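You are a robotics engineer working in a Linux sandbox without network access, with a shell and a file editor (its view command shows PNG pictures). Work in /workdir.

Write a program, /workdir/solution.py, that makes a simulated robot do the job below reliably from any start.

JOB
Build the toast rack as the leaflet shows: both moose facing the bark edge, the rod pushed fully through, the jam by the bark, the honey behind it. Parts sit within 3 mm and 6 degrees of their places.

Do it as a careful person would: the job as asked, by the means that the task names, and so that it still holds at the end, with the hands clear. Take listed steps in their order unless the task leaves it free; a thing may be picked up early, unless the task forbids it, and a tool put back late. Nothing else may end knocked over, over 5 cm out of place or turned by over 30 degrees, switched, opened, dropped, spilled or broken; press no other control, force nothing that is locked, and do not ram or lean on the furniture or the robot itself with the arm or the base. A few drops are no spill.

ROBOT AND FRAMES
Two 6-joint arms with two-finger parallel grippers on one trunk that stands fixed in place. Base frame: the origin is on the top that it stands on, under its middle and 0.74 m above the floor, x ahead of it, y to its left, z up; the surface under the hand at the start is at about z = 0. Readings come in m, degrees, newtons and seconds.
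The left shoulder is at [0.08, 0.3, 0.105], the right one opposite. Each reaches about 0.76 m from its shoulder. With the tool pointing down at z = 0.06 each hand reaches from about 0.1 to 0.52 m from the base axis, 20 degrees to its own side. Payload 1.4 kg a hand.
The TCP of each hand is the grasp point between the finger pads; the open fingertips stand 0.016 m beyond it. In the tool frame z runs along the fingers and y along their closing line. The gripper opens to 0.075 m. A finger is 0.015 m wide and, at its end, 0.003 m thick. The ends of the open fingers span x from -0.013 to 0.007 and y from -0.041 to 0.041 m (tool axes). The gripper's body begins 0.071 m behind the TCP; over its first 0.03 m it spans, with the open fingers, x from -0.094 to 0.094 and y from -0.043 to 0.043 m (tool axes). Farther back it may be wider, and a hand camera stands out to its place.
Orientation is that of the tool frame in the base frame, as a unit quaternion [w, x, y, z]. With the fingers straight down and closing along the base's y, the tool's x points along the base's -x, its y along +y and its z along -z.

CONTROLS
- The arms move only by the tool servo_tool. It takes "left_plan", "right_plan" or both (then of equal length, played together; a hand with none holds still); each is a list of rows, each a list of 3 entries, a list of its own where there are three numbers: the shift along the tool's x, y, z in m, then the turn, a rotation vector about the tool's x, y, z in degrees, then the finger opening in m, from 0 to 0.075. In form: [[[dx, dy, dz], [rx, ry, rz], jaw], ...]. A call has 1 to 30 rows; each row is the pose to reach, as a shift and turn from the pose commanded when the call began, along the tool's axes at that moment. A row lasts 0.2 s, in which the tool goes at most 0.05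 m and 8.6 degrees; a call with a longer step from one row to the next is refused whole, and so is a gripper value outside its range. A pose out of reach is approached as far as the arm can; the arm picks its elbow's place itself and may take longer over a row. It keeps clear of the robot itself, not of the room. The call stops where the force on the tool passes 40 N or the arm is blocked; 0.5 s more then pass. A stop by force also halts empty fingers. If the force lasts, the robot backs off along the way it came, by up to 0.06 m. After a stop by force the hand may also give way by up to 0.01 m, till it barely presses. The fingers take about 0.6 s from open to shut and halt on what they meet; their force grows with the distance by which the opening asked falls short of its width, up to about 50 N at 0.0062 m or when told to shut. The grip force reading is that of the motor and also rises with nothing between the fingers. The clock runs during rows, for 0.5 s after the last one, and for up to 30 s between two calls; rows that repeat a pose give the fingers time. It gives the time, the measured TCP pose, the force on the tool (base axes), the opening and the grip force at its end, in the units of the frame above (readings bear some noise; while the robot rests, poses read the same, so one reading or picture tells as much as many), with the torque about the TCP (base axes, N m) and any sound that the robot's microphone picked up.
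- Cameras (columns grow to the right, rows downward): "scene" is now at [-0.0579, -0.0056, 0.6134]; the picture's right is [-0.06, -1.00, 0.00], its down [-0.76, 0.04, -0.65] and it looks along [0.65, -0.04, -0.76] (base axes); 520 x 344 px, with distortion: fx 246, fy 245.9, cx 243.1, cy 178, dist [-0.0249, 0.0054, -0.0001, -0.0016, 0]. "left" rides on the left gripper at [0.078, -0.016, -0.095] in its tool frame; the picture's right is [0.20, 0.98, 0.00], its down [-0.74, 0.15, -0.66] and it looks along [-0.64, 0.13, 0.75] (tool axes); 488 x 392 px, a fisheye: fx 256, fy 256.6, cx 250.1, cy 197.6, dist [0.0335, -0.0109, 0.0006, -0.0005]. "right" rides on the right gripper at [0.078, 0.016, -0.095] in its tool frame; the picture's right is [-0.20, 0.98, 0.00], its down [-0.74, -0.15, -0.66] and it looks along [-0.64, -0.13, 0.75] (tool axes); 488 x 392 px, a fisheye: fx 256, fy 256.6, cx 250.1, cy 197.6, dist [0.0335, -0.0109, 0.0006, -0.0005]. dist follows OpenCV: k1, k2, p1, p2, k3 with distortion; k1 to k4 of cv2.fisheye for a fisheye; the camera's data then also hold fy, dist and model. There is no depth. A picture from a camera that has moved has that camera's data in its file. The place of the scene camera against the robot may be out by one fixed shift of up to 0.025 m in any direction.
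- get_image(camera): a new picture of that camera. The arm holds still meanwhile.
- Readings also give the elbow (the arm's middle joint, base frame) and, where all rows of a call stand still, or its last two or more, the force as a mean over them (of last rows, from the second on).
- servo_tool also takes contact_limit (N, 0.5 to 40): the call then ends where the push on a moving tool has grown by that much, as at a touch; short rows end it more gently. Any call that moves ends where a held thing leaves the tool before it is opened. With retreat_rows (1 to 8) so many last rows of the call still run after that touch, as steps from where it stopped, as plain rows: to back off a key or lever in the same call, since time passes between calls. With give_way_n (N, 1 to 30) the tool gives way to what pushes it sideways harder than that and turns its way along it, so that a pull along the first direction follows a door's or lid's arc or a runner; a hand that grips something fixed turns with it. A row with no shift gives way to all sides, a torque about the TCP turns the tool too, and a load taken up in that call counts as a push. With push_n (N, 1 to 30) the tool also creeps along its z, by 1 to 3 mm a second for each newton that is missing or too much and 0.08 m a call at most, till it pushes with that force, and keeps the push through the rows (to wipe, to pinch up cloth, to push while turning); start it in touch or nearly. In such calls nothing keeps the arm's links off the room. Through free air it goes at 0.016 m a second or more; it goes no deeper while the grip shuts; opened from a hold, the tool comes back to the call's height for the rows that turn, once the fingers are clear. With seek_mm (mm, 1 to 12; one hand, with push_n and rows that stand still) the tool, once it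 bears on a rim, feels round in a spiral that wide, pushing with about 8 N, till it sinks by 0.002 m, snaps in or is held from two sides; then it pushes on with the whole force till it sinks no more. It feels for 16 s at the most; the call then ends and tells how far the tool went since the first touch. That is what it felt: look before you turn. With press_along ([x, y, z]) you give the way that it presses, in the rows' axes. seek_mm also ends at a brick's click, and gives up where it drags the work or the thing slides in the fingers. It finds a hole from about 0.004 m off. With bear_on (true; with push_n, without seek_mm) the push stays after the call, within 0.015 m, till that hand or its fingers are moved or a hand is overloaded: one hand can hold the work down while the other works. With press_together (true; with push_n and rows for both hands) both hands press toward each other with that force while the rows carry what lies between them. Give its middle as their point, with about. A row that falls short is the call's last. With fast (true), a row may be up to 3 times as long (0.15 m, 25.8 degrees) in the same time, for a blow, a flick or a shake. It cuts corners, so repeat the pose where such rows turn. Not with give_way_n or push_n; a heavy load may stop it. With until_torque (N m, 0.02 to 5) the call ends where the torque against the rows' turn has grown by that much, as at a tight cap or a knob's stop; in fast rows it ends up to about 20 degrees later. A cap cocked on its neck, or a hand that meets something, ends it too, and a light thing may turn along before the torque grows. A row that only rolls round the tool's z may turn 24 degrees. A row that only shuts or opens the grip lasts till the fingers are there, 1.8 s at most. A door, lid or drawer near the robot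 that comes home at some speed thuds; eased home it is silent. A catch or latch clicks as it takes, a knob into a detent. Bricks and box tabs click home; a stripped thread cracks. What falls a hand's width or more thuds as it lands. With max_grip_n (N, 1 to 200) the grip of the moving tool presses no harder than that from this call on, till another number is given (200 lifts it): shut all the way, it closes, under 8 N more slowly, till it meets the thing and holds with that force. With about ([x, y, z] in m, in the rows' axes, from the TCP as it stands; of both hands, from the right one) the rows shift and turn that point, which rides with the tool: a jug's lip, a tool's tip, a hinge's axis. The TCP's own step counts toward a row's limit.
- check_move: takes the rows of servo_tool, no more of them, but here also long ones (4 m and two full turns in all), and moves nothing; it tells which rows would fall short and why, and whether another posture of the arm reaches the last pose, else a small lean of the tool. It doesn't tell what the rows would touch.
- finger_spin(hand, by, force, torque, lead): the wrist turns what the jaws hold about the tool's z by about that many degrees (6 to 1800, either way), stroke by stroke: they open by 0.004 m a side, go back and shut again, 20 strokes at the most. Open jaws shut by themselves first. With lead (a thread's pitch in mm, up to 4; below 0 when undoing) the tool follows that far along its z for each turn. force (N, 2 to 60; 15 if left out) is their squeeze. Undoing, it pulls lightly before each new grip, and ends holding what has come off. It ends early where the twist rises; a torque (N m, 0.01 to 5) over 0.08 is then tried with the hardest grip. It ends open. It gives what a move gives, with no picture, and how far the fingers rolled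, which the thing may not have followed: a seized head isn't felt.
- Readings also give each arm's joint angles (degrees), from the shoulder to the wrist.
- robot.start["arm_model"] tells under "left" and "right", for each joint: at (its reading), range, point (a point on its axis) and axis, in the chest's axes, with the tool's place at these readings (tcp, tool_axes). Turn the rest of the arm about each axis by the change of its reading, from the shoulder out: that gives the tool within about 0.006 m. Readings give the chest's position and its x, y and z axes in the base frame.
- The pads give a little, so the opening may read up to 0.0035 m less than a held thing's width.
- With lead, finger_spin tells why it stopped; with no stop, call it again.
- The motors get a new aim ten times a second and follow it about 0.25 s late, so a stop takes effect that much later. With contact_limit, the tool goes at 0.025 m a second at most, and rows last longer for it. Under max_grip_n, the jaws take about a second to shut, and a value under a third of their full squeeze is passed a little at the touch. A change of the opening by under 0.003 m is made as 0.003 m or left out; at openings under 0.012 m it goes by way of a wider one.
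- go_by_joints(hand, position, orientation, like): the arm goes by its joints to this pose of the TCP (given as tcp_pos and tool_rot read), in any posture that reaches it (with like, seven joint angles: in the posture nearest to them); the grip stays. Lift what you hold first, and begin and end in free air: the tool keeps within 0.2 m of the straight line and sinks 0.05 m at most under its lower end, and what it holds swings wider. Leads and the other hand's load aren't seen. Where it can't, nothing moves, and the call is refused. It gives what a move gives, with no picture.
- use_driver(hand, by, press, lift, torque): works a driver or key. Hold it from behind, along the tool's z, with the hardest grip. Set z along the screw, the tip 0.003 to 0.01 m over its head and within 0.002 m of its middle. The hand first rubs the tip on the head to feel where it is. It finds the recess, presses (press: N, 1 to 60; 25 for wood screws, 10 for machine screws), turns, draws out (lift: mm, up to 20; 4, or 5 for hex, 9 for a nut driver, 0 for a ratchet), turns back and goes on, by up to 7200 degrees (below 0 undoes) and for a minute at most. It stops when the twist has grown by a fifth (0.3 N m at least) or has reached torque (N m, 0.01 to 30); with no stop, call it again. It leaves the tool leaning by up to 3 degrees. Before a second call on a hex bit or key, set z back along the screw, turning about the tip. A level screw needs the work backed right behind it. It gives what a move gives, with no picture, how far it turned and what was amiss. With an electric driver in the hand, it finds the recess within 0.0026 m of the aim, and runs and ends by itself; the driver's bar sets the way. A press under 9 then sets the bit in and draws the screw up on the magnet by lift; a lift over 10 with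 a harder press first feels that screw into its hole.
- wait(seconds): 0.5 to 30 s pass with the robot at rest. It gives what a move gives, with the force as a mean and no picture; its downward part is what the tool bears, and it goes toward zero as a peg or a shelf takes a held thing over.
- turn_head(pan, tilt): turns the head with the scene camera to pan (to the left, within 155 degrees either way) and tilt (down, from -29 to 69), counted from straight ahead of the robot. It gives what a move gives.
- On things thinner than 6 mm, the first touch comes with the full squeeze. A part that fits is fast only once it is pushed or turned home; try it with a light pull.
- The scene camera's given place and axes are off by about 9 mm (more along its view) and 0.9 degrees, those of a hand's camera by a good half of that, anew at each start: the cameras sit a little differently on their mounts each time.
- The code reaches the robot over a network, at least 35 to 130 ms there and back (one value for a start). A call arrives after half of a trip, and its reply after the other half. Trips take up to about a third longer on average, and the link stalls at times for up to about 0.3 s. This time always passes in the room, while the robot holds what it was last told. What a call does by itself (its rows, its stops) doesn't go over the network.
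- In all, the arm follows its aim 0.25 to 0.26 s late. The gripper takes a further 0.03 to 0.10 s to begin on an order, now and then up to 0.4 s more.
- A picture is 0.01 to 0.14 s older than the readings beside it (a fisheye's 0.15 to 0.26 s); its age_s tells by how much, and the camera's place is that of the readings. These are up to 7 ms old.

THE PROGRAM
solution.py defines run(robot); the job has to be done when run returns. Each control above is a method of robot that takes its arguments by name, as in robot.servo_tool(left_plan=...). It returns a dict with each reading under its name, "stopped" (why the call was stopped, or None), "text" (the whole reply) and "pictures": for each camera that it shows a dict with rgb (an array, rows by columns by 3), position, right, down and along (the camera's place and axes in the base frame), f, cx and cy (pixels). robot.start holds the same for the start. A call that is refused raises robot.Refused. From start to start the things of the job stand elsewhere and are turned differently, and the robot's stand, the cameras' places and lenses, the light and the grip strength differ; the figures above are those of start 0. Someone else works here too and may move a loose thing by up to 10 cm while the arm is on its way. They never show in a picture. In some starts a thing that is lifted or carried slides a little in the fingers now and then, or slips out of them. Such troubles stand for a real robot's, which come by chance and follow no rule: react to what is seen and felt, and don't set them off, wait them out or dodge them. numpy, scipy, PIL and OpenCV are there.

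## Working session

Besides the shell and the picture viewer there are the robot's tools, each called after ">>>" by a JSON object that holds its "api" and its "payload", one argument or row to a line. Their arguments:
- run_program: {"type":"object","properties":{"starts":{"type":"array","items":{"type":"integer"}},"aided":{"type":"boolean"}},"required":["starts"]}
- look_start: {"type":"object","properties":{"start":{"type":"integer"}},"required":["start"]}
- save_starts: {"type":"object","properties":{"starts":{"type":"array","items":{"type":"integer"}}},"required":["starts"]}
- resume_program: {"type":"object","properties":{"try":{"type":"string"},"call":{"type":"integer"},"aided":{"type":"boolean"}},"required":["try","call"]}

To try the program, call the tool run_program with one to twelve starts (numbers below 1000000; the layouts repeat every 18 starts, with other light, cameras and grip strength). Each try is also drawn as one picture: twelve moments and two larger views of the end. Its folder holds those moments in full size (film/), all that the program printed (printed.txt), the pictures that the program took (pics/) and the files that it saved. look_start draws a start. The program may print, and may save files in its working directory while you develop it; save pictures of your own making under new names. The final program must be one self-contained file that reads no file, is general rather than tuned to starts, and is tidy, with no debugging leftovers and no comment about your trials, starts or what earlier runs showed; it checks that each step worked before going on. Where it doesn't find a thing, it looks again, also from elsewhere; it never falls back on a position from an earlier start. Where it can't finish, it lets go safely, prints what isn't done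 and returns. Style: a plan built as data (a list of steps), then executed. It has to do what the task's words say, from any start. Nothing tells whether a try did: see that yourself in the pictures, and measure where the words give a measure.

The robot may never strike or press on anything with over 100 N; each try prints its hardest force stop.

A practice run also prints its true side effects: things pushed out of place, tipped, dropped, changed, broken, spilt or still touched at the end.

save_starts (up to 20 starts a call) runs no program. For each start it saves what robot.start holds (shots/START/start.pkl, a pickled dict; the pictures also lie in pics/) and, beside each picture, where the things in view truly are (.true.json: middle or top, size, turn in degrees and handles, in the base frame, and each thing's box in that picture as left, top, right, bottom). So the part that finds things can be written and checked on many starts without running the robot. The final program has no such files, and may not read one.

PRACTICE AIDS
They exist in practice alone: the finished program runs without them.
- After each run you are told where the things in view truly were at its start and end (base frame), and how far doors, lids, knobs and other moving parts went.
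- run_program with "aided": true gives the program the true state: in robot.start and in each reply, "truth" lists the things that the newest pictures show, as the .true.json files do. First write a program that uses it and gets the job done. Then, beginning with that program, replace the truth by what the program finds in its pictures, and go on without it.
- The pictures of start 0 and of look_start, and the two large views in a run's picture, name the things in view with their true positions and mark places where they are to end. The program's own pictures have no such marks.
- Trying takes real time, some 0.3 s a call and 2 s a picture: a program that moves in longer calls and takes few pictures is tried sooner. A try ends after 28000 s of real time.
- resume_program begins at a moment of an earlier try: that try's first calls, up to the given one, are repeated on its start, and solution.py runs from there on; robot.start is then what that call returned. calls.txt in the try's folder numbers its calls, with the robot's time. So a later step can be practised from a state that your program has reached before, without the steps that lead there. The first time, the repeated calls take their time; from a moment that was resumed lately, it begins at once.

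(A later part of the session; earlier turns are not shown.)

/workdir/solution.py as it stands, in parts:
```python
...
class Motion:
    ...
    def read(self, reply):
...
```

>>> {"api": "run_program", "payload": {
  "starts": [212,213,214,215,216,217]
}}

```text
start 212: the program ran to its end; ended at 705 s after 450 calls; force stops 0; side effects: none; picture: runs/046_start212/film.png
truly, at the start (base frame, m): slotted maple block middle [0.338, 0.009, 0.017], turned -88.0 degrees; moose end panel middle [0.34, 0.348, 0.065], turned -90.0 degrees; small fir divider middle [0.342, -0.211, 0.058], turned -90.0 degrees; medium fir divider middle [0.427, -0.21, 0.068], turned -90.0 degrees; tall fir divider middle [0.425, 0.232, 0.078], turned -90.0 degrees; medium fir divider middle [0.427, -0.326, 0.068], turned -90.0 degrees; small fir divider middle [0.342, -0.327, 0.058], turned -90.0 degrees; moose end panel middle [0.34, 0.232, 0.065], turned -90.0 degrees; brass tie rod middle [0.243, -0.269, 0.027], turned -90.0 degrees; mini jam jar middle [0.265, 0.391, 0.035], turned -41.0 degrees; mini honey jar middle [0.209, 0.074, 0.025], turned 106.0 degrees; moose parts board middle [0.335, 0.29, 0.013], turned -90.0 degrees; fir parts board middle [0.337, -0.269, 0.014], turned -90.0 degrees; leaflet middle [0.611, -0.012, 0.133], turned -90.0 degrees; cracker pack middle [0.28, -0.637, 0.011], turned -88.0 degrees; marshmallow pack middle [0.18, -0.653, 0.012], turned -94.0 degrees
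truly, at the end (base frame, m): slotted maple block middle [0.338, 0.009, 0.017], turned -88.0 degrees; moose end panel middle [0.338, 0.052, 0.073], turned 2.0 degrees; small fir divider middle [0.343, -0.078, 0.066], turned -178.0 degrees; medium fir divider middle [0.342, -0.052, 0.076], turned -178.0 degrees; tall fir divider middle [0.341, -0.026, 0.086], turned -178.0 degrees; medium fir divider middle [0.34, 0.0, 0.076], turned 2.0 degrees; small fir divider middle [0.339, 0.026, 0.066], turned 2.0 degrees; moose end panel middle [0.344, -0.104, 0.073], turned 2.0 degrees; brass tie rod middle [0.341, -0.032, 0.044], turned -88.0 degrees; mini jam jar middle [0.306, 0.104, 0.045], turned -72.0 degrees; mini honey jar middle [0.365, 0.107, 0.045], turned -55.0 degrees; fir parts board middle [0.337, -0.269, 0.014], turned -90.0 degrees; moose parts board middle [0.335, 0.29, 0.013], turned -90.0 degrees; cracker pack middle [0.28, -0.637, 0.011], turned -88.0 degrees; marshmallow pack middle [0.18, -0.653, 0.012], turned -94.0 degrees; milk chocolate middle [0.095, -0.655, 0.008], turned -87.0 degrees
The toast rack is built.

start 213: the program ran to its end; ended at 789 s after 487 calls; force stops 0; side effects: none; picture: runs/046_start213/film.png
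truly, at the start (base frame, m): slotted maple block middle [0.306, 0.121, 0.017], turned -87.0 degrees; moose end panel middle [0.34, 0.448, 0.065], turned -90.0 degrees; small fir divider middle [0.324, -0.11, 0.058], turned -100.0 degrees; medium fir divider middle [0.408, -0.124, 0.068], turned -100.0 degrees; tall fir divider middle [0.425, 0.332, 0.078], turned -90.0 degrees; medium fir divider middle [0.388, -0.239, 0.068], turned -100.0 degrees; small fir divider middle [0.305, -0.224, 0.058], turned -100.0 degrees; moose end panel middle [0.34, 0.332, 0.065], turned -90.0 degrees; brass tie rod middle [0.216, -0.151, 0.027], turned -100.0 degrees; mini jam jar middle [0.36, 0.538, 0.025], turned -35.0 degrees; mini honey jar middle [0.458, 0.158, 0.025], turned 33.0 degrees; moose parts board middle [0.335, 0.39, 0.013], turned -90.0 degrees; fir parts board middle [0.309, -0.166, 0.014], turned -100.0 degrees; cracker pack middle [0.28, -0.537, 0.011], turned -88.0 degrees; leaflet middle [0.614, 0.075, 0.133], turned -92.0 degrees; marshmallow pack middle [0.18, -0.553, 0.012], turned -94.0 degrees
truly, at the end (base frame, m): slotted maple block middle [0.306, 0.121, 0.017], turned -87.0 degrees; moose end panel middle [0.312, 0.008, 0.073], turned 3.0 degrees; small fir divider middle [0.307, 0.137, 0.066], turned 2.0 degrees; medium fir divider middle [0.31, 0.06, 0.076], turned -177.0 degrees; tall fir divider middle [0.309, 0.085, 0.086], turned -177.0 degrees; medium fir divider middle [0.308, 0.111, 0.076], turned -177.0 degrees; small fir divider middle [0.311, 0.033, 0.066], turned -177.0 degrees; moose end panel middle [0.306, 0.163, 0.073], turned 2.0 degrees; brass tie rod middle [0.309, 0.079, 0.044], turned -88.0 degrees; mini jam jar middle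 [0.274, 0.216, 0.045], turned 68.0 degrees; mini honey jar middle [0.332, 0.219, 0.045], turned 87.0 degrees; moose parts board middle [0.335, 0.39, 0.013], turned -90.0 degrees; cracker pack middle [0.28, -0.537, 0.011], turned -88.0 degrees; marshmallow pack middle [0.18, -0.553, 0.012], turned -94.0 degrees; fir parts board middle [0.309, -0.166, 0.014], turned -100.0 degrees; milk chocolate middle [0.095, -0.555, 0.008], turned -87.0 degrees
truly, parts that move: brown pizza box left lid wing turns from 90 (shut) to 0 (open) degrees: 0 at the start, 0 to 0 on the way, 0 at the end; brown pizza box left back ear turns from 90 (shut) to 0 (open) degrees: 0 at the start, 0 to 0 on the way, 0 at the end
Setback at 'thread the rod through the panels': the rod slipped out of the right hand
The toast rack is built.

start 214: the program ran to its end; ended at 768 s after 463 calls; force stops 0; side effects: none; picture: runs/046_start214/film.png
truly, at the start (base frame, m): slotted maple block middle [0.338, 0.009, 0.017], turned -84.0 degrees; moose end panel middle [0.349, 0.337, 0.065], turned -90.0 degrees; small fir divider middle [0.329, -0.215, 0.058], turned -88.0 degrees; medium fir divider middle [0.414, -0.211, 0.068], turned -88.0 degrees; tall fir divider middle [0.435, 0.221, 0.078], turned -90.0 degrees; medium fir divider middle [0.419, -0.327, 0.068], turned -88.0 degrees; small fir divider middle [0.334, -0.331, 0.058], turned -88.0 degrees; moose end panel middle [0.35, 0.221, 0.065], turned -90.0 degrees; brass tie rod middle [0.233, -0.277, 0.027], turned -88.0 degrees; mini jam jar middle [0.298, 0.361, 0.035], turned 76.0 degrees; mini honey jar middle [0.172, 0.194, 0.022], turned -96.0 degrees; moose parts board middle [0.345, 0.279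, 0.013], turned -90.0 degrees; fir parts board middle [0.327, -0.273, 0.014], turned -88.0 degrees; leaflet middle [0.605, 0.007, 0.133], turned -90.0 degrees; cracker pack middle [0.28, -0.637, 0.011], turned -88.0 degrees; marshmallow pack middle [0.18, -0.653, 0.012], turned -94.0 degrees
truly, at the end (base frame, m): slotted maple block middle [0.338, 0.009, 0.017], turned -84.0 degrees; moose end panel middle [0.335, 0.051, 0.073], turned 6.0 degrees; small fir divider middle [0.348, -0.078, 0.066], turned -174.0 degrees; medium fir divider middle [0.346, -0.052, 0.076], turned -174.0 degrees; tall fir divider middle [0.343, -0.026, 0.086], turned 6.0 degrees; medium fir divider middle [0.34, 0.0, 0.076], turned 6.0 degrees; small fir divider middle [0.338, 0.026, 0.066], turned 6.0 degrees; moose end panel middle [0.35, -0.104, 0.073], turned 6.0 degrees; brass tie rod middle [0.343, -0.032, 0.044], turned -84.0 degrees; mini jam jar middle [0.3, 0.104, 0.045], turned 90.0 degrees; mini honey jar middle [0.359, 0.109, 0.045], turned 102.0 degrees; moose parts board middle [0.345, 0.279, 0.013], turned -90.0 degrees; fir parts board middle [0.327, -0.273, 0.014], turned -88.0 degrees; cracker pack middle [0.28, -0.637, 0.011], turned -88.0 degrees; marshmallow pack middle [0.18, -0.653, 0.012], turned -94.0 degrees; milk chocolate middle [0.095, -0.655, 0.008], turned -87.0 degrees
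truly, parts that move: brown pizza box left lid wing turns from 90 (shut) to 0 (open) degrees: 0 at the start, 0 to 0 on the way, 0 at the end; brown pizza box left back ear turns from 90 (shut) to 0 (open) degrees: 0 at the start, 0 to 0 on the way, 0 at the end
Setback at 'thread the rod through the panels': the rod slipped out of the right hand
The toast rack is built.

start 215: the program ran to its end; ended at 662 s after 411 calls; force stops 0; side effects: none; picture: runs/046_start215/film.png
truly, at the start (base frame, m): slotted maple block middle [0.303, 0.013, 0.017], turned -92.0 degrees; moose end panel middle [0.338, 0.357, 0.065], turned -90.0 degrees; small fir divider middle [0.336, -0.209, 0.058], turned -96.0 degrees; medium fir divider middle [0.421, -0.219, 0.068], turned -96.0 degrees; tall fir divider middle [0.422, 0.241, 0.078], turned -90.0 degrees; medium fir divider middle [0.408, -0.334, 0.068], turned -96.0 degrees; small fir divider middle [0.323, -0.325, 0.058], turned -96.0 degrees; moose end panel middle [0.337, 0.241, 0.065], turned -90.0 degrees; brass tie rod middle [0.231, -0.256, 0.027], turned -96.0 degrees; mini jam jar middle [0.479, 0.292, 0.025], turned 141.0 degrees; mini honey jar middle [0.455, 0.014, 0.025], turned 64.0 degrees; moose parts board middle [0.333, 0.299, 0.013], turned -90.0 degrees; fir parts board middle [0.325, -0.267, 0.014], turned -96.0 degrees; leaflet middle [0.6, -0.003, 0.133], turned -90.0 degrees; cracker pack middle [0.28, -0.637, 0.011], turned -88.0 degrees
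truly, at the end (base frame, m): slotted maple block middle [0.303, 0.013, 0.017], turned -92.0 degrees; moose end panel middle [0.306, 0.056, 0.073], turned -2.0 degrees; small fir divider middle [0.302, -0.074, 0.066], turned 178.0 degrees; medium fir divider middle [0.303, -0.048, 0.076], turned 178.0 degrees; tall fir divider middle [0.304, -0.022, 0.086], turned 178.0 degrees; medium fir divider middle [0.304, 0.004, 0.076], turned 178.0 degrees; small fir divider middle [0.305, 0.03, 0.066], turned -2.0 degrees; moose end panel middle [0.301, -0.1, 0.073], turned -2.0 degrees; brass tie rod middle [0.303, -0.028, 0.044], turned -92.0 degrees; mini jam jar middle [0.279, 0.112, 0.045], turned 97.0 degrees; mini honey jar middle [0.337, 0.109, 0.045], turned 100.0 degrees; fir parts board middle [0.325, -0.267, 0.014], turned -96.0 degrees; moose parts board middle [0.333, 0.299, 0.013], turned -90.0 degrees; cracker pack middle [0.28, -0.637, 0.011], turned -88.0 degrees; marshmallow pack middle [0.18, -0.653, 0.012], turned -94.0 degrees; milk chocolate middle [0.095, -0.655, 0.008], turned -87.0 degrees
The toast rack is built.

start 216: the program ran to its end; ended at 628 s after 397 calls; force stops 0; side effects: none; picture: runs/046_start216/film.png
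truly, at the start (base frame, m): slotted maple block middle [0.34, -0.002, 0.017], turned -85.0 degrees; moose end panel middle [0.346, 0.351, 0.065], turned -87.0 degrees; small fir divider middle [0.34, -0.219, 0.058], turned -86.0 degrees; medium fir divider middle [0.425, -0.214, 0.068], turned -86.0 degrees; tall fir divider middle [0.437, 0.24, 0.078], turned -87.0 degrees; medium fir divider middle [0.432, -0.33, 0.068], turned -86.0 degrees; small fir divider middle [0.347, -0.335, 0.058], turned -86.0 degrees; moose end panel middle [0.352, 0.236, 0.065], turned -87.0 degrees; brass tie rod middle [0.244, -0.284, 0.027], turned -86.0 degrees; mini jam jar middle [0.177, 0.186, 0.025], turned -101.0 degrees; mini honey jar middle [0.299, 0.381, 0.035], turned -130.0 degrees; moose parts board middle [0.344, 0.293, 0.013], turned -87.0 degrees; fir parts board middle [0.339, -0.278, 0.014], turned -86.0 degrees; leaflet middle [0.597, 0.001, 0.133], turned -91.0 degrees; cracker pack middle [0.28, -0.637, 0.011], turned -88.0 degrees; marshmallow pack middle [0.18, -0.653, 0.012], turned -94.0 degrees
truly, at the end (base frame, m): slotted maple block middle [0.34, -0.002, 0.017], turned -85.0 degrees; moose end panel middle [0.337, 0.04, 0.073], turned 5.0 degrees; small fir divider middle [0.349, -0.089, 0.066], turned -175.0 degrees; medium fir divider middle [0.347, -0.063, 0.076], turned -175.0 degrees; tall fir divider middle [0.344, -0.038, 0.086], turned 5.0 degrees; medium fir divider middle [0.342, -0.012, 0.076], turned 5.0 degrees; small fir divider middle [0.34, 0.014, 0.066], turned 5.0 degrees; moose end panel middle [0.351, -0.115, 0.073], turned 5.0 degrees; brass tie rod middle [0.345, -0.043, 0.044], turned -85.0 degrees; mini jam jar middle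 [0.303, 0.092, 0.045], turned -25.0 degrees; mini honey jar middle [0.361, 0.097, 0.045], turned -164.0 degrees; moose parts board middle [0.344, 0.293, 0.013], turned -87.0 degrees; fir parts board middle [0.339, -0.278, 0.014], turned -86.0 degrees; cracker pack middle [0.28, -0.637, 0.011], turned -88.0 degrees; marshmallow pack middle [0.18, -0.653, 0.012], turned -94.0 degrees; milk chocolate middle [0.095, -0.655, 0.008], turned -87.0 degrees
The toast rack is built.

start 217: the program ran to its end; ended at 629 s after 426 calls; force stops 0; side effects: none; picture: runs/046_start217/film.png
truly, at the start (base frame, m): slotted maple block middle [0.275, 0.168, 0.017], turned -97.0 degrees; moose end panel middle [0.29, 0.498, 0.065], turned -90.0 degrees; small fir divider middle [0.271, -0.069, 0.058], turned -96.0 degrees; medium fir divider middle [0.356, -0.078, 0.068], turned -96.0 degrees; tall fir divider middle [0.375, 0.382, 0.078], turned -90.0 degrees; medium fir divider middle [0.344, -0.193, 0.068], turned -96.0 degrees; small fir divider middle [0.259, -0.184, 0.058], turned -96.0 degrees; moose end panel middle [0.29, 0.382, 0.065], turned -90.0 degrees; brass tie rod middle [0.166, -0.116, 0.027], turned -96.0 degrees; mini jam jar middle [0.222, 0.419, 0.035], turned 60.0 degrees; mini honey jar middle [0.434, 0.419, 0.029], turned -171.0 degrees; moose parts board middle [0.285, 0.44, 0.013], turned -90.0 degrees; fir parts board middle [0.26, -0.126, 0.014], turned -96.0 degrees; cracker pack middle [0.23, -0.487, 0.011], turned -88.0 degrees; brown pizza box left lid wing middle [0.333, -0.612, 0.002], turned to 0.0 degrees (shut 90.0, open 0.0); marshmallow pack middle [0.13, -0.503, 0.012], turned -94.0 degrees
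truly, at the end (base frame, m): slotted maple block middle [0.275, 0.168, 0.017], turned -97.0 degrees; moose end panel middle [0.262, 0.056, 0.073], turned -7.0 degrees; small fir divider middle [0.278, 0.185, 0.066], turned -7.0 degrees; medium fir divider middle [0.269, 0.107, 0.076], turned -7.0 degrees; tall fir divider middle [0.272, 0.133, 0.086], turned 173.0 degrees; medium fir divider middle [0.276, 0.159, 0.076], turned -7.0 degrees; small fir divider middle [0.266, 0.081, 0.066], turned 173.0 degrees; moose end panel middle [0.282, 0.21, 0.073], turned -8.0 degrees; brass tie rod middle [0.271, 0.127, 0.044], turned -97.0 degrees; mini jam jar middle [0.259, 0.268, 0.045], turned 104.0 degrees; mini honey jar middle [0.318, 0.262, 0.045], turned -166.0 degrees; moose parts board middle [0.285, 0.44, 0.013], turned -90.0 degrees; cracker pack middle [0.23, -0.487, 0.011], turned -88.0 degrees; marshmallow pack middle [0.13, -0.503, 0.012], turned -94.0 degrees; brown pizza box left back ear middle [0.226, -0.602, 0.002], turned to 0.0 degrees (shut 90.0, open 0.0); fir parts board middle [0.26, -0.126, 0.014], turned -96.0 degrees
truly, parts that move: brown pizza box left lid wing turns from 90 (shut) to 0 (open) degrees: 0 at the start, 0 to 0 on the way, 0 at the end; brown pizza box left back ear turns from 90 (shut) to 0 (open) degrees: 0 at the start, 0 to 0 on the way, 0 at the end
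The toast rack is built.
```

>>> {"api": "run_program", "payload": {
  "starts": [218,219,220,221,222,223]
}}

```text
start 218: the program ran to its end; ended at 789 s after 516 calls; force stops 0; side effects: none; picture: runs/047_start218/film.png
truly, at the start (base frame, m): slotted maple block middle [0.318, 0.212, 0.017], turned -90.0 degrees; moose end panel middle [0.35, 0.544, 0.065], turned -91.0 degrees; small fir divider middle [0.321, -0.018, 0.058], turned -95.0 degrees; medium fir divider middle [0.405, -0.026, 0.068], turned -95.0 degrees; tall fir divider middle [0.432, 0.426, 0.078], turned -91.0 degrees; medium fir divider middle [0.394, -0.142, 0.068], turned -95.0 degrees; small fir divider middle [0.31, -0.134, 0.058], turned -95.0 degrees; moose end panel middle [0.347, 0.428, 0.065], turned -91.0 degrees; brass tie rod middle [0.216, -0.067, 0.027], turned -95.0 degrees; mini jam jar middle [0.253, 0.457, 0.035], turned -166.0 degrees; mini honey jar middle [0.347, 0.63, 0.025], turned 108.0 degrees; cracker pack middle [0.28, -0.437, 0.011], turned -88.0 degrees; moose parts board middle [0.343, 0.486, 0.013], turned -91.0 degrees; fir parts board middle [0.31, -0.076, 0.014], turned -95.0 degrees; marshmallow pack middle [0.18, -0.453, 0.012], turned -94.0 degrees; brown pizza box left lid wing middle [0.383, -0.562, 0.002], turned to 0.0 degrees (shut 90.0, open 0.0)
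truly, at the end (base frame, m): slotted maple block middle [0.318, 0.212, 0.017], turned -90.0 degrees; moose end panel middle [0.319, 0.099, 0.073], turned 0.0 degrees; small fir divider middle [0.319, 0.125, 0.066], turned 0.0 degrees; medium fir divider middle [0.319, 0.151, 0.076], turned 0.0 degrees; tall fir divider middle [0.319, 0.177, 0.086], turned 179.0 degrees; medium fir divider middle [0.319, 0.203, 0.076], turned 0.0 degrees; small fir divider middle [0.319, 0.228, 0.066], turned 0.0 degrees; moose end panel middle [0.319, 0.255, 0.073], turned 0.0 degrees; brass tie rod middle [0.319, 0.171, 0.044], turned -90.0 degrees; mini jam jar middle [0.29, 0.309, 0.045], turned -177.0 degrees; mini honey jar middle [0.348, 0.309, 0.045], turned 167.0 degrees; cracker pack middle [0.28, -0.437, 0.011], turned -88.0 degrees; marshmallow pack middle [0.18, -0.453, 0.012], turned -94.0 degrees; moose parts board middle [0.343, 0.486, 0.013], turned -91.0 degrees; brown pizza box left back ear middle [0.276, -0.552, 0.002], turned to 0.0 degrees (shut 90.0, open 0.0); milk chocolate middle [0.095, -0.455, 0.008], turned -87.0 degrees
truly, parts that move: brown pizza box left lid wing turns from 90 (shut) to 0 (open) degrees: 0 at the start, 0 to 0 on the way, 0 at the end; brown pizza box lid turns from 90 (shut) to 0 (open) degrees: 0 at the start, 0 to 0 on the way, 0 at the end; brown pizza box left back ear turns from 90 (shut) to 0 (open) degrees: 0 at the start, 0 to 0 on the way, 0 at the end; brown pizza box left side turns from 90 (shut) to 0 (open) degrees: 0 at the start, 0 to 0 on the way, 0 at the end; brown pizza box back wall turns from 90 (shut) to 0 (open) degrees: -0 at the start, -0 to -0 on the way, -0 at the end
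The toast rack is built.

start 219: the program ran to its end; ended at 828 s after 523 calls; force stops 0; side effects: none; picture: runs/047_start219/film.png
truly, at the start (base frame, m): slotted maple block middle [0.319, 0.113, 0.017], turned -84.0 degrees; moose end panel middle [0.34, 0.448, 0.065], turned -90.0 degrees; small fir divider middle [0.357, -0.111, 0.058], turned -94.0 degrees; medium fir divider middle [0.442, -0.116, 0.068], turned -94.0 degrees; tall fir divider middle [0.425, 0.332, 0.078], turned -90.0 degrees; medium fir divider middle [0.435, -0.232, 0.068], turned -94.0 degrees; small fir divider middle [0.35, -0.227, 0.058], turned -94.0 degrees; moose end panel middle [0.34, 0.332, 0.065], turned -90.0 degrees; brass tie rod middle [0.255, -0.163, 0.027], turned -94.0 degrees; mini jam jar middle [0.433, 0.216, 0.025], turned 3.0 degrees; mini honey jar middle [0.175, 0.459, 0.025], turned -84.0 degrees; fir parts board middle [0.349, -0.169, 0.014], turned -94.0 degrees; moose parts board middle [0.335, 0.39, 0.013], turned -90.0 degrees; leaflet middle [0.597, 0.085, 0.133], turned -89.0 degrees; cracker pack middle [0.28, -0.537, 0.011], turned -88.0 degrees; marshmallow pack middle [0.18, -0.553, 0.012], turned -94.0 degrees
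truly, at the end (base frame, m): slotted maple block middle [0.319, 0.113, 0.017], turned -84.0 degrees; moose end panel middle [0.315, 0.155, 0.073], turned 7.0 degrees; small fir divider middle [0.318, 0.13, 0.066], turned -174.0 degrees; medium fir divider middle [0.327, 0.053, 0.076], turned -174.0 degrees; tall fir divider middle [0.324, 0.079, 0.086], turned -174.0 degrees; medium fir divider middle [0.321, 0.104, 0.076], turned -174.0 degrees; small fir divider middle [0.33, 0.027, 0.066], turned -174.0 degrees; moose end panel middle [0.333, 0.001, 0.073], turned 6.0 degrees; brass tie rod middle [0.325, 0.073, 0.044], turned -84.0 degrees; mini jam jar middle [0.28, 0.207, 0.045], turned 177.0 degrees; mini honey jar middle [0.338, 0.214, 0.045], turned -77.0 degrees; moose parts board middle [0.335, 0.39, 0.013], turned -90.0 degrees; cracker pack middle [0.28, -0.537, 0.011], turned -88.0 degrees; marshmallow pack middle [0.18, -0.553, 0.012], turned -94.0 degrees; fir parts board middle [0.349, -0.169, 0.014], turned -94.0 degrees; milk chocolate middle [0.095, -0.555, 0.008], turned -87.0 degrees
truly, parts that move: brown pizza box left lid wing turns from 90 (shut) to 0 (open) degrees: 0 at the start, 0 to 0 on the way, 0 at the end; brown pizza box left back ear turns from 90 (shut) to 0 (open) degrees: 0 at the start, 0 to 0 on the way, 0 at the end; brown pizza box left side turns from 90 (shut) to 0 (open) degrees: 0 at the start, 0 to 0 on the way, 0 at the end
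Setback at 'set the jam into the well by the bark': the jam was not where it had been
The toast rack is built.

start 220: the program ran to its end; ended at 650 s after 420 calls; force stops 0; side effects: none; picture: runs/047_start220/film.png
truly, at the start (base frame, m): slotted maple block middle [0.319, 0.118, 0.017], turned -91.0 degrees; moose end panel middle [0.339, 0.452, 0.065], turned -95.0 degrees; small fir divider middle [0.353, -0.112, 0.058], turned -83.0 degrees; medium fir divider middle [0.437, -0.102, 0.068], turned -83.0 degrees; tall fir divider middle [0.413, 0.329, 0.078], turned -95.0 degrees; medium fir divider middle [0.452, -0.217, 0.068], turned -83.0 degrees; small fir divider middle [0.367, -0.227, 0.058], turned -83.0 degrees; moose end panel middle [0.329, 0.337, 0.065], turned -95.0 degrees; brass tie rod middle [0.261, -0.182, 0.027], turned -83.0 degrees; mini jam jar middle [0.226, 0.493, 0.035], turned 1.0 degrees; mini honey jar middle [0.193, 0.157, 0.025], turned 156.0 degrees; moose parts board middle [0.329, 0.395, 0.013], turned -95.0 degrees; fir parts board middle [0.355, -0.17, 0.014], turned -83.0 degrees; cracker pack middle [0.28, -0.537, 0.011], turned -88.0 degrees; marshmallow pack middle [0.18, -0.553, 0.012], turned -94.0 degrees; brown pizza box left lid wing middle [0.383, -0.662, 0.002], turned to 0.0 degrees (shut 90.0, open 0.0)
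truly, at the end (base frame, m): slotted maple block middle [0.319, 0.118, 0.017], turned -91.0 degrees; moose end panel middle [0.318, 0.005, 0.073], turned -1.0 degrees; small fir divider middle [0.32, 0.134, 0.066], turned -1.0 degrees; medium fir divider middle [0.32, 0.108, 0.076], turned -1.0 degrees; tall fir divider middle [0.319, 0.083, 0.086], turned 179.0 degrees; medium fir divider middle [0.319, 0.056, 0.076], turned -1.0 degrees; small fir divider middle [0.318, 0.03, 0.066], turned 179.0 degrees; moose end panel middle [0.321, 0.16, 0.073], turned -1.0 degrees; brass tie rod middle [0.319, 0.077, 0.044], turned -91.0 degrees; mini jam jar middle [0.293, 0.215, 0.045], turned 11.0 degrees; mini honey jar middle [0.352, 0.214, 0.045], turned -45.0 degrees; moose parts board middle [0.329, 0.395, 0.013], turned -95.0 degrees; cracker pack middle [0.28, -0.537, 0.011], turned -88.0 degrees; marshmallow pack middle [0.18, -0.553, 0.012], turned -94.0 degrees; fir parts board middle [0.355, -0.17, 0.014], turned -83.0 degrees; milk chocolate middle [0.095, -0.555, 0.008], turned -87.0 degrees
truly, parts that move: brown pizza box left lid wing turns from 90 (shut) to 0 (open) degrees: 0 at the start, 0 to 0 on the way, 0 at the end
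The toast rack is built.

start 221: the program ran to its end; ended at 993 s after 609 calls; force stops 0; side effects: none; picture: runs/047_start221/film.png
truly, at the start (base frame, m): slotted maple block middle [0.34, 0.211, 0.017], turned -82.0 degrees; moose end panel middle [0.357, 0.552, 0.065], turned -92.0 degrees; small fir divider middle [0.311, -0.021, 0.058], turned -91.0 degrees; medium fir divider middle [0.396, -0.023, 0.068], turned -91.0 degrees; tall fir divider middle [0.438, 0.433, 0.078], turned -92.0 degrees; medium fir divider middle [0.394, -0.139, 0.068], turned -91.0 degrees; small fir divider middle [0.309, -0.137, 0.058], turned -91.0 degrees; moose end panel middle [0.353, 0.437, 0.065], turned -92.0 degrees; brass tie rod middle [0.211, -0.076, 0.027], turned -91.0 degrees; mini jam jar middle [0.496, 0.464, 0.025], turned -69.0 degrees; mini honey jar middle [0.203, 0.473, 0.029], turned -45.0 degrees; cracker pack middle [0.28, -0.437, 0.011], turned -88.0 degrees; moose parts board middle [0.35, 0.495, 0.013], turned -92.0 degrees; fir parts board middle [0.305, -0.079, 0.014], turned -91.0 degrees; marshmallow pack middle [0.18, -0.453, 0.012], turned -94.0 degrees; brown pizza box left lid wing middle [0.383, -0.562, 0.002], turned to 0.0 degrees (shut 90.0, open 0.0)
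truly, at the end (base frame, m): slotted maple block middle [0.34, 0.211, 0.017], turned -82.0 degrees; moose end panel middle [0.358, 0.099, 0.073], turned 8.0 degrees; small fir divider middle [0.354, 0.125, 0.066], turned 8.0 degrees; medium fir divider middle [0.351, 0.15, 0.076], turned 8.0 degrees; tall fir divider middle [0.347, 0.176, 0.086], turned -172.0 degrees; medium fir divider middle [0.343, 0.202, 0.076], turned -172.0 degrees; small fir divider middle [0.339, 0.227, 0.066], turned 8.0 degrees; moose end panel middle [0.335, 0.253, 0.073], turned 8.0 degrees; brass tie rod middle [0.348, 0.17, 0.044], turned -82.0 degrees; mini jam jar middle [0.299, 0.303, 0.045], turned -81.0 degrees; mini honey jar middle [0.356, 0.311, 0.045], turned 73.0 degrees; cracker pack middle [0.28, -0.437, 0.011], turned -88.0 degrees; marshmallow pack middle [0.18, -0.453, 0.012], turned -94.0 degrees; moose parts board middle [0.35, 0.495, 0.013], turned -92.0 degrees; brown pizza box left back ear middle [0.276, -0.552, 0.002], turned to 0.0 degrees (shut 90.0, open 0.0); brown pizza box left lid wing middle [0.383, -0.562, 0.002], turned to 0.0 degrees (shut 90.0, open 0.0)
truly, parts that move: brown pizza box left lid wing turns from 90 (shut) to 0 (open) degrees: 0 at the start, 0 to 0 on the way, 0 at the end; brown pizza box lid turns from 90 (shut) to 0 (open) degrees: 0 at the start, 0 to 0 on the way, 0 at the end; brown pizza box left back ear turns from 90 (shut) to 0 (open) degrees: 0 at the start, 0 to 0 on the way, 0 at the end; brown pizza box left side turns from 90 (shut) to 0 (open) degrees: 0 at the start, 0 to 0 on the way, 0 at the end; brown pizza box lid flap turns from 90 (shut) to 0 (open) degrees: 0 at the start, 0 to 0 on the way, 0 at the end
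Setback at 'set the honey into the well behind it': the honey was not where it had been
The toast rack is built.

start 222: the program ran to its end; ended at 677 s after 439 calls; force stops 0; side effects: none; picture: runs/047_start222/film.png
truly, at the start (base frame, m): slotted maple block middle [0.315, 0.105, 0.017], turned -90.0 degrees; moose end panel middle [0.339, 0.451, 0.065], turned -89.0 degrees; small fir divider middle [0.328, -0.118, 0.058], turned -87.0 degrees; medium fir divider middle [0.413, -0.113, 0.068], turned -87.0 degrees; tall fir divider middle [0.426, 0.337, 0.078], turned -89.0 degrees; medium fir divider middle [0.42, -0.229, 0.068], turned -87.0 degrees; small fir divider middle [0.335, -0.234, 0.058], turned -87.0 degrees; moose end panel middle [0.341, 0.335, 0.065], turned -89.0 degrees; brass tie rod middle [0.233, -0.182, 0.027], turned -86.0 degrees; mini jam jar middle [0.181, 0.319, 0.025], turned 135.0 degrees; mini honey jar middle [0.463, 0.194, 0.025], turned -103.0 degrees; fir parts board middle [0.327, -0.176, 0.014], turned -87.0 degrees; moose parts board middle [0.335, 0.393, 0.013], turned -89.0 degrees; leaflet middle [0.609, 0.071, 0.133], turned -88.0 degrees; cracker pack middle [0.28, -0.537, 0.011], turned -88.0 degrees; marshmallow pack middle [0.18, -0.553, 0.012], turned -94.0 degrees
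truly, at the end (base frame, m): slotted maple block middle [0.315, 0.105, 0.017], turned -90.0 degrees; moose end panel middle [0.315, 0.147, 0.073], turned 0.0 degrees; small fir divider middle [0.316, 0.122, 0.066], turned 0.0 degrees; medium fir divider middle [0.317, 0.044, 0.076], turned -180.0 degrees; tall fir divider middle [0.317, 0.07, 0.086], turned -180.0 degrees; medium fir divider middle [0.316, 0.096, 0.076], turned -180.0 degrees; small fir divider middle [0.317, 0.018, 0.066], turned -180.0 degrees; moose end panel middle [0.317, -0.008, 0.073], turned 0.0 degrees; brass tie rod middle [0.316, 0.064, 0.044], turned -89.0 degrees; mini jam jar middle [0.287, 0.202, 0.045], turned -144.0 degrees; mini honey jar middle [0.345, 0.204, 0.045], turned 17.0 degrees; moose parts board middle [0.335, 0.393, 0.013], turned -89.0 degrees; cracker pack middle [0.28, -0.537, 0.011], turned -88.0 degrees; marshmallow pack middle [0.18, -0.553, 0.012], turned -94.0 degrees; fir parts board middle [0.327, -0.176, 0.014], turned -87.0 degrees; milk chocolate middle [0.095, -0.555, 0.008], turned -87.0 degrees
truly, parts that move: brown pizza box left lid wing turns from 90 (shut) to 0 (open) degrees: 0 at the start, 0 to 0 on the way, 0 at the end; brown pizza box left back ear turns from 90 (shut) to 0 (open) degrees: 0 at the start, 0 to 0 on the way, 0 at the end
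Setback at 'set the jam into the well by the bark': the jam was not where it had been
The toast rack is built.

start 223: the program ran to its end; ended at 693 s after 445 calls; force stops 0; side effects: none; picture: runs/047_start223/film.png
truly, at the start (base frame, m): slotted maple block middle [0.299, 0.125, 0.017], turned -91.0 degrees; moose end panel middle [0.321, 0.456, 0.065], turned -95.0 degrees; small fir divider middle [0.346, -0.101, 0.058], turned -87.0 degrees; medium fir divider middle [0.431, -0.097, 0.068], turned -87.0 degrees; tall fir divider middle [0.396, 0.334, 0.078], turned -95.0 degrees; medium fir divider middle [0.437, -0.213, 0.068], turned -87.0 degrees; small fir divider middle [0.352, -0.217, 0.058], turned -87.0 degrees; moose end panel middle [0.312, 0.34, 0.065], turned -95.0 degrees; brass tie rod middle [0.25, -0.164, 0.027], turned -87.0 degrees; mini jam jar middle [0.275, 0.515, 0.035], turned -132.0 degrees; mini honey jar middle [0.256, 0.4, 0.035], turned 131.0 degrees; moose parts board middle [0.311, 0.399, 0.013], turned -95.0 degrees; fir parts board middle [0.344, -0.159, 0.014], turned -87.0 degrees; cracker pack middle [0.28, -0.537, 0.011], turned -88.0 degrees; marshmallow pack middle [0.18, -0.553, 0.012], turned -94.0 degrees; brown pizza box left lid wing middle [0.383, -0.662, 0.002], turned to 0.0 degrees (shut 90.0, open 0.0)
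truly, at the end (base frame, m): slotted maple block middle [0.299, 0.125, 0.017], turned -91.0 degrees; moose end panel middle [0.298, 0.012, 0.073], turned -1.0 degrees; small fir divider middle [0.3, 0.141, 0.066], turned -1.0 degrees; medium fir divider middle [0.299, 0.064, 0.076], turned 179.0 degrees; tall fir divider middle [0.299, 0.09, 0.086], turned 179.0 degrees; medium fir divider middle [0.3, 0.116, 0.076], turned 179.0 degrees; small fir divider middle [0.299, 0.038, 0.066], turned 179.0 degrees; moose end panel middle [0.3, 0.167, 0.073], turned -1.0 degrees; brass tie rod middle [0.299, 0.084, 0.044], turned -91.0 degrees; mini jam jar middle [0.272, 0.222, 0.045], turned -153.0 degrees; mini honey jar middle [0.329, 0.222, 0.045], turned 1.0 degrees; moose parts board middle [0.311, 0.399, 0.013], turned -95.0 degrees; cracker pack middle [0.28, -0.537, 0.011], turned -88.0 degrees; marshmallow pack middle [0.18, -0.553, 0.012], turned -94.0 degrees; fir parts board middle [0.344, -0.159, 0.014], turned -87.0 degrees; milk chocolate middle [0.095, -0.555, 0.008], turned -87.0 degrees
truly, parts that move: brown pizza box left lid wing turns from 90 (shut) to 0 (open) degrees: 0 at the start, 0 to 0 on the way, 0 at the end; brown pizza box left back ear turns from 90 (shut) to 0 (open) degrees: 0 at the start, 0 to 0 on the way, 0 at the end
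The toast rack is built.
```

```bash
cd /workdir; python - <<'EOF'
import re
s=open('judge.py').read()
new='''D={
212:"338 9 -88|338 52 73 2,343 -78 66 -178,342 -52 76 -178,341 -26 86 -178,340 0 76 2,339 26 66 2,344 -104 73 2|341 -32 44|306 104 45|365 107 45",
213:"306 121 -87|312 8 73 3,307 137 66 2,310 60 76 -177,309 85 86 -177,308 111 76 -177,311 33 66 -177,306 163 73 2|309 79 44|274 216 45|332 219 45",
214:"338 9 -84|335 51 73 6,348 -78 66 -174,346 -52 76 -174,343 -26 86 6,340 0 76 6,338 26 66 6,350 -104 73 6|343 -32 44|300 104 45|359 109 45",
215:"303 13 -92|306 56 73 -2,302 -74 66 178,303 -48 76 178,304 -22 86 178,304 4 76 178,305 30 66 -2,301 -100 73 -2|303 -28 44|279 112 45|337 109 45",
216:"340 -2 -85|337 40 73 5,349 -89 66 -175,347 -63 76 -175,344 -38 86 5,342 -12 76 5,340 14 66 5,351 -115 73 5|345 -43 44|303 92 45|361 97 45",
217:"275 168 -97|262 56 73 -7,278 185 66 -7,269 107 76 -7,272 133 86 173,276 159 76 -7,266 81 66 173,282 210 73 -8|271 127 44|259 268 45|318 262 45",
218:"318 212 -90|319 99 73 0,319 125 66 0,319 151 76 0,319 177 86 179,319 203 76 0,319 228 66 0,319 255 73 0|319 171 44|290 309 45|348 309 45",
219:"319 113 -84|315 155 73 7,318 130 66 -174,327 53 76 -174,324 79 86 -174,321 104 76 -174,330 27 66 -174,333 1 73 6|325 73 44|280 207 45|338 214 45",
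220:"319 118 -91|318 5 73 -1,320 134 66 -1,320 108 76 -1,319 83 86 179,319 56 76 -1,318 30 66 179,321 160 73 -1|319 77 44|293 215 45|352 214 45",
221:"340 211 -82|358 99 73 8,354 125 66 8,351 150 76 8,347 176 86 -172,343 202 76 -172,339 227 66 8,335 253 73 8|348 170 44|299 303 45|356 311 45",
222:"315 105 -90|315 147 73 0,316 122 66 0,317 44 76 -180,317 70 86 -180,316 96 76 -180,317 18 66 -180,317 -8 73 0|316 64 44|287 202 45|345 204 45",
223:"299 125 -91|298 12 73 -1,300 141 66 -1,299 64 76 179,299 90 86 179,300 116 76 179,299 38 66 179,300 167 73 -1|299 84 44|272 222 45|329 222 45",
}
'''
s=re.sub(r'D=\{.*?\n\}\n',lambda m:new,s,flags=re.S)
open('judge.py','w').write(s)
EOF
python judge.py; cmp solution.py final_v4.py && echo same
```

```text
212 panel err 1.1 moose yaw [np.float64(0.0), np.float64(0.0)] rod [  1.6 -41.1  44. ] jam [-28.7  96.1  45. ] honey [30.4 97.  45. ]
213 panel err 1.3 moose yaw [np.float64(-1.0), np.float64(0.0)] rod [  0.8 -42.1  44. ] jam [-27.   96.5  45. ] honey [31.1 96.5 45. ]
214 panel err 0.9 moose yaw [np.float64(0.0), np.float64(0.0)] rod [  0.7 -41.3  44. ] jam [-27.9  98.5  45. ] honey [31.3 97.3 45. ]
215 panel err 1.3 moose yaw [np.float64(0.0), np.float64(0.0)] rod [  1.4 -41.   44. ] jam [-27.4  98.1  45. ] honey [30.6 97.1 45. ]
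216 panel err 0.7 moose yaw [np.float64(0.0), np.float64(0.0)] rod [  1.4 -41.3  44. ] jam [-28.7  96.9  45. ] honey [29.5 96.8 45. ]
217 panel err 1.3 moose yaw [np.float64(-1.0), np.float64(0.0)] rod [  1.  -41.2  44. ] jam [-28.1  97.3  45. ] honey [31.2 98.5 45. ]
218 panel err 0.5 moose yaw [np.float64(0.0), np.float64(0.0)] rod [  1. -41.  44.] jam [-28.  97.  45.] honey [30. 97. 45.]
219 panel err 1.4 moose yaw [np.float64(1.0), np.float64(0.0)] rod [  1.8 -40.4  44. ] jam [-29.   97.6  45. ] honey [29.5 98.5 45. ]
220 panel err 0.7 moose yaw [np.float64(0.0), np.float64(0.0)] rod [  0.7 -41.   44. ] jam [-27.7  96.5  45. ] honey [31.3 96.6 45. ]
221 panel err 1.5 moose yaw [np.float64(0.0), np.float64(0.0)] rod [  2.2 -41.7  44. ] jam [-27.8  96.8  45. ] honey [29.8 96.8 45. ]
222 panel err 1.1 moose yaw [np.float64(0.0), np.float64(0.0)] rod [  1. -41.  44.] jam [-28.  97.  45.] honey [30. 99. 45.]
223 panel err 0.9 moose yaw [np.float64(0.0), np.float64(0.0)] rod [  0.7 -41.   44. ] jam [-28.7  96.5  45. ] honey [28.3 97.5 45. ]
same
```

View /workdir/runs/047_start221/film.png

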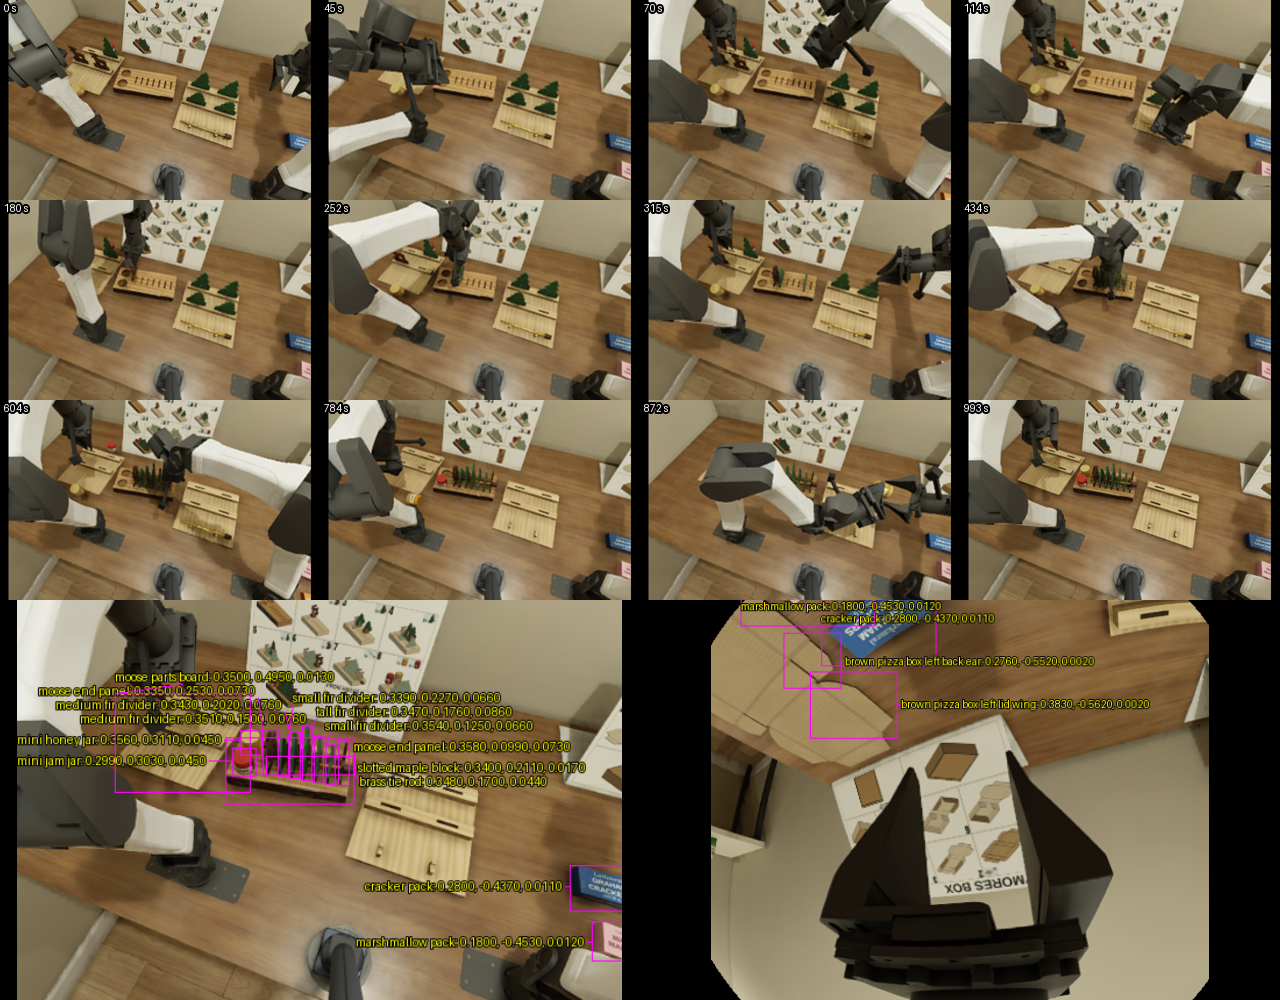

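```bash
cd /workdir; grep -n -i -E 'open\(|pickle|truth|\bnote\b|debug|todo|trial|earlier run|start [0-9]|imwrite|\.save|print\(|^import|^from|sleep' solution.py; echo; grep -n '#' solution.py | head -80
```

```text
7:from collections import Counter, deque, namedtuple
8:from contextlib import suppress
9:from copy import copy
10:from itertools import islice, product
12:import cv2
13:import numpy as np
14:from numpy.linalg import inv, norm
15:from scipy.sparse.csgraph import dijkstra
16:from scipy.spatial.transform import Rotation
569:        trials = twist + rng.normal(size=(900, 6)) @ np.linalg.cholesky(scatter).T
570:        moved = picture.project(apply(pose @ from_twist(trials), outline.points[few]))
573:        scores = np.clip(inner - outer, -0.5, 1).mean(1) - 0.004 * np.einsum("ni,ij,nj->n", trials, prior, trials)
575:        twist = trials[best[:6]].mean(0)
576:        scatter = np.cov(trials[best].T) + scatter * 0.05
910:        trials = poses[np.argsort(-scores)[:count], None] @ about @ from_twist(twists.reshape(-1, 6)).reshape(count, 24, 4, 4) @ inv(about)
911:        scores = score(trials.reshape(-1, 4, 4), max(2.5 * step, 0.6)).reshape(count, -1)
912:        poses, scores = trials[np.arange(count), scores.argmax(1)], scores.max(1)
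1447:                trial = belief.copy()
1449:                    trial.put("block", None, shift(z=BLOCK_HEIGHT - guess[2, 3]) @ guess, spread((60, 60, 0.3), (0.1, 0.1, 20)), BLOCK)
1450:                if trial.observe(pictures[-1], "block", 0.7, guess):
1451:                    belief.adopt(trial)
1460:        trials = []
1462:            trial = self.belief.copy()
1463:            trial.things["block"].local = trial.things["block"].local @ shift(y=step)
1464:            trial.loosen("block", spread((0.5, 1, 0), (0, 0, 0.3)))
1465:            names = ["block", *trial.children("block")]
1466:            trials.append((sum(trial.observe(picture, name, 0.65) for picture in pictures for name in names), trial))
1467:        self.belief.adopt(max(trials, key=lambda entry: entry[0])[1])
1483:                trial = belief.copy()
1484:                trial.put(name, None, guess, spread((5, 5, 0.3), (0.1, 0.1, 2.5)), BOARD)
1486:                    trial.put(part, name, local, spread(2, 1) if shape is ROD else spread((0.4, 0.4, 0.3), (0.7, 0.2, 0.6)), shape)
1487:                seen = {part for picture in pictures for part in packing or [name] if trial.observe(picture, part)}
1489:                    belief.adopt(trial)
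1501:            trial = belief.copy()
1502:            trial.put("leaflet", None, guess, spread((6, 6, 0.5), (0.1, 0.3, 2.5)), LEAFLET)
1503:            if sum(trial.observe(picture, "leaflet", 0.4) > 0 for picture in pictures) > 1:
1504:                belief.put("leaflet", None, trial.pose("leaflet"), spread(2, 0.5), LEAFLET)
1542:            trial = self.belief.copy()
1543:            trial.put(name, *place, sigma, PARTS[name], about)
1544:            shares = sorted(trial.observe(picture, name, 0.4) for picture in pictures)
1545:            sunk = apply(trial.pose(name), PARTS[name].cloud)[:, 2].min() < -9
1547:                best = max(best, (np.mean(shares[-3:]) + bonus, trial), key=lambda entry: entry[0])
2269:            print("The toast rack is built.")
2274:            print(f"Setback at '{PLAN[reached].words}': {trouble}")
2276:    print("Not done:", "; ".join(step.words for step in PLAN[reached:]))

29:# ---------------------------------------------------------------- geometry
103:# ---------------------------------------------------------------- shapes
107:# Each tone as a mix of the logarithms of red, green and blue; it is about 1 higher on a thing than around it.
239:# ---------------------------------------------------------------- the kit
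249:# Block: the origin is the middle of its top, x leads away from the bark and y towards the wells.
256:# Parts boards: the origin is the middle of the underside, and two rails with two seats each run along y.
261:# Leaflet: the origin is the middle of its lower edge, and it leans back along x.
264:# Panels: the origin is the middle of the root of the tab, x leads away from the head and z up.
286:# Rod: the origin is the inner face of the knob, and z leads to the point.
291:# Jars: the origin is the middle, and z leads to the lid.
295:# What each board brings, and where on it.
304:# Where a thing is to stand: what carries it, and its pose there.
320:# ---------------------------------------------------------------- arms and hands
322:# One finger, with y counted outward from its pad: elbow, knee, tip outside, tip inside, heel, far edge.
430:# ---------------------------------------------------------------- pictures
577:    # The shiny rod looks thicker or thinner by what is behind it, so its outline may swell all round with this variance.
598:# ---------------------------------------------------------------- what is believed
768:# ---------------------------------------------------------------- searching
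772:# Where a part may be, the doubt about that in the axes of a pose in its frame, and a bonus for a likely place.
975:# ---------------------------------------------------------------- moving
1229:# ---------------------------------------------------------------- looking
1353:# ---------------------------------------------------------------- finding
1554:# ---------------------------------------------------------------- taking and leaving
1559:# How far a push may have shifted the block or a board.
1562:# The tries at a slot or well: whether a tab leads with one corner, and how far across its slot it is moved.
1565:# How a tab that has one corner in its slot is brought upright: the corner's depth, its way past the slot's end, and the tilt.
1568:# A hand's pose in a thing's frame, the thing's width, the opening of the coming fingers, and the place that the grip leads to.
1851:# ---------------------------------------------------------------- choosing grips
1853:# Tool poses in a thing's frame, how well each is liked, the thing's width between the fingers, their opening as they come,
1854:# and how far they may sink onto what is below.
1857:# The turns that leave a thing as it looks, the grips that set it into its place, and others that can pick it up.
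2060:# ---------------------------------------------------------------- building
2062:# The slants of the views of the rod in front of its hole, and their headings from the block's: first from behind, then over the bark.
2233:# ---------------------------------------------------------------- the plan
2255:# The work is given up after so many setbacks in all, or of one kind.
```

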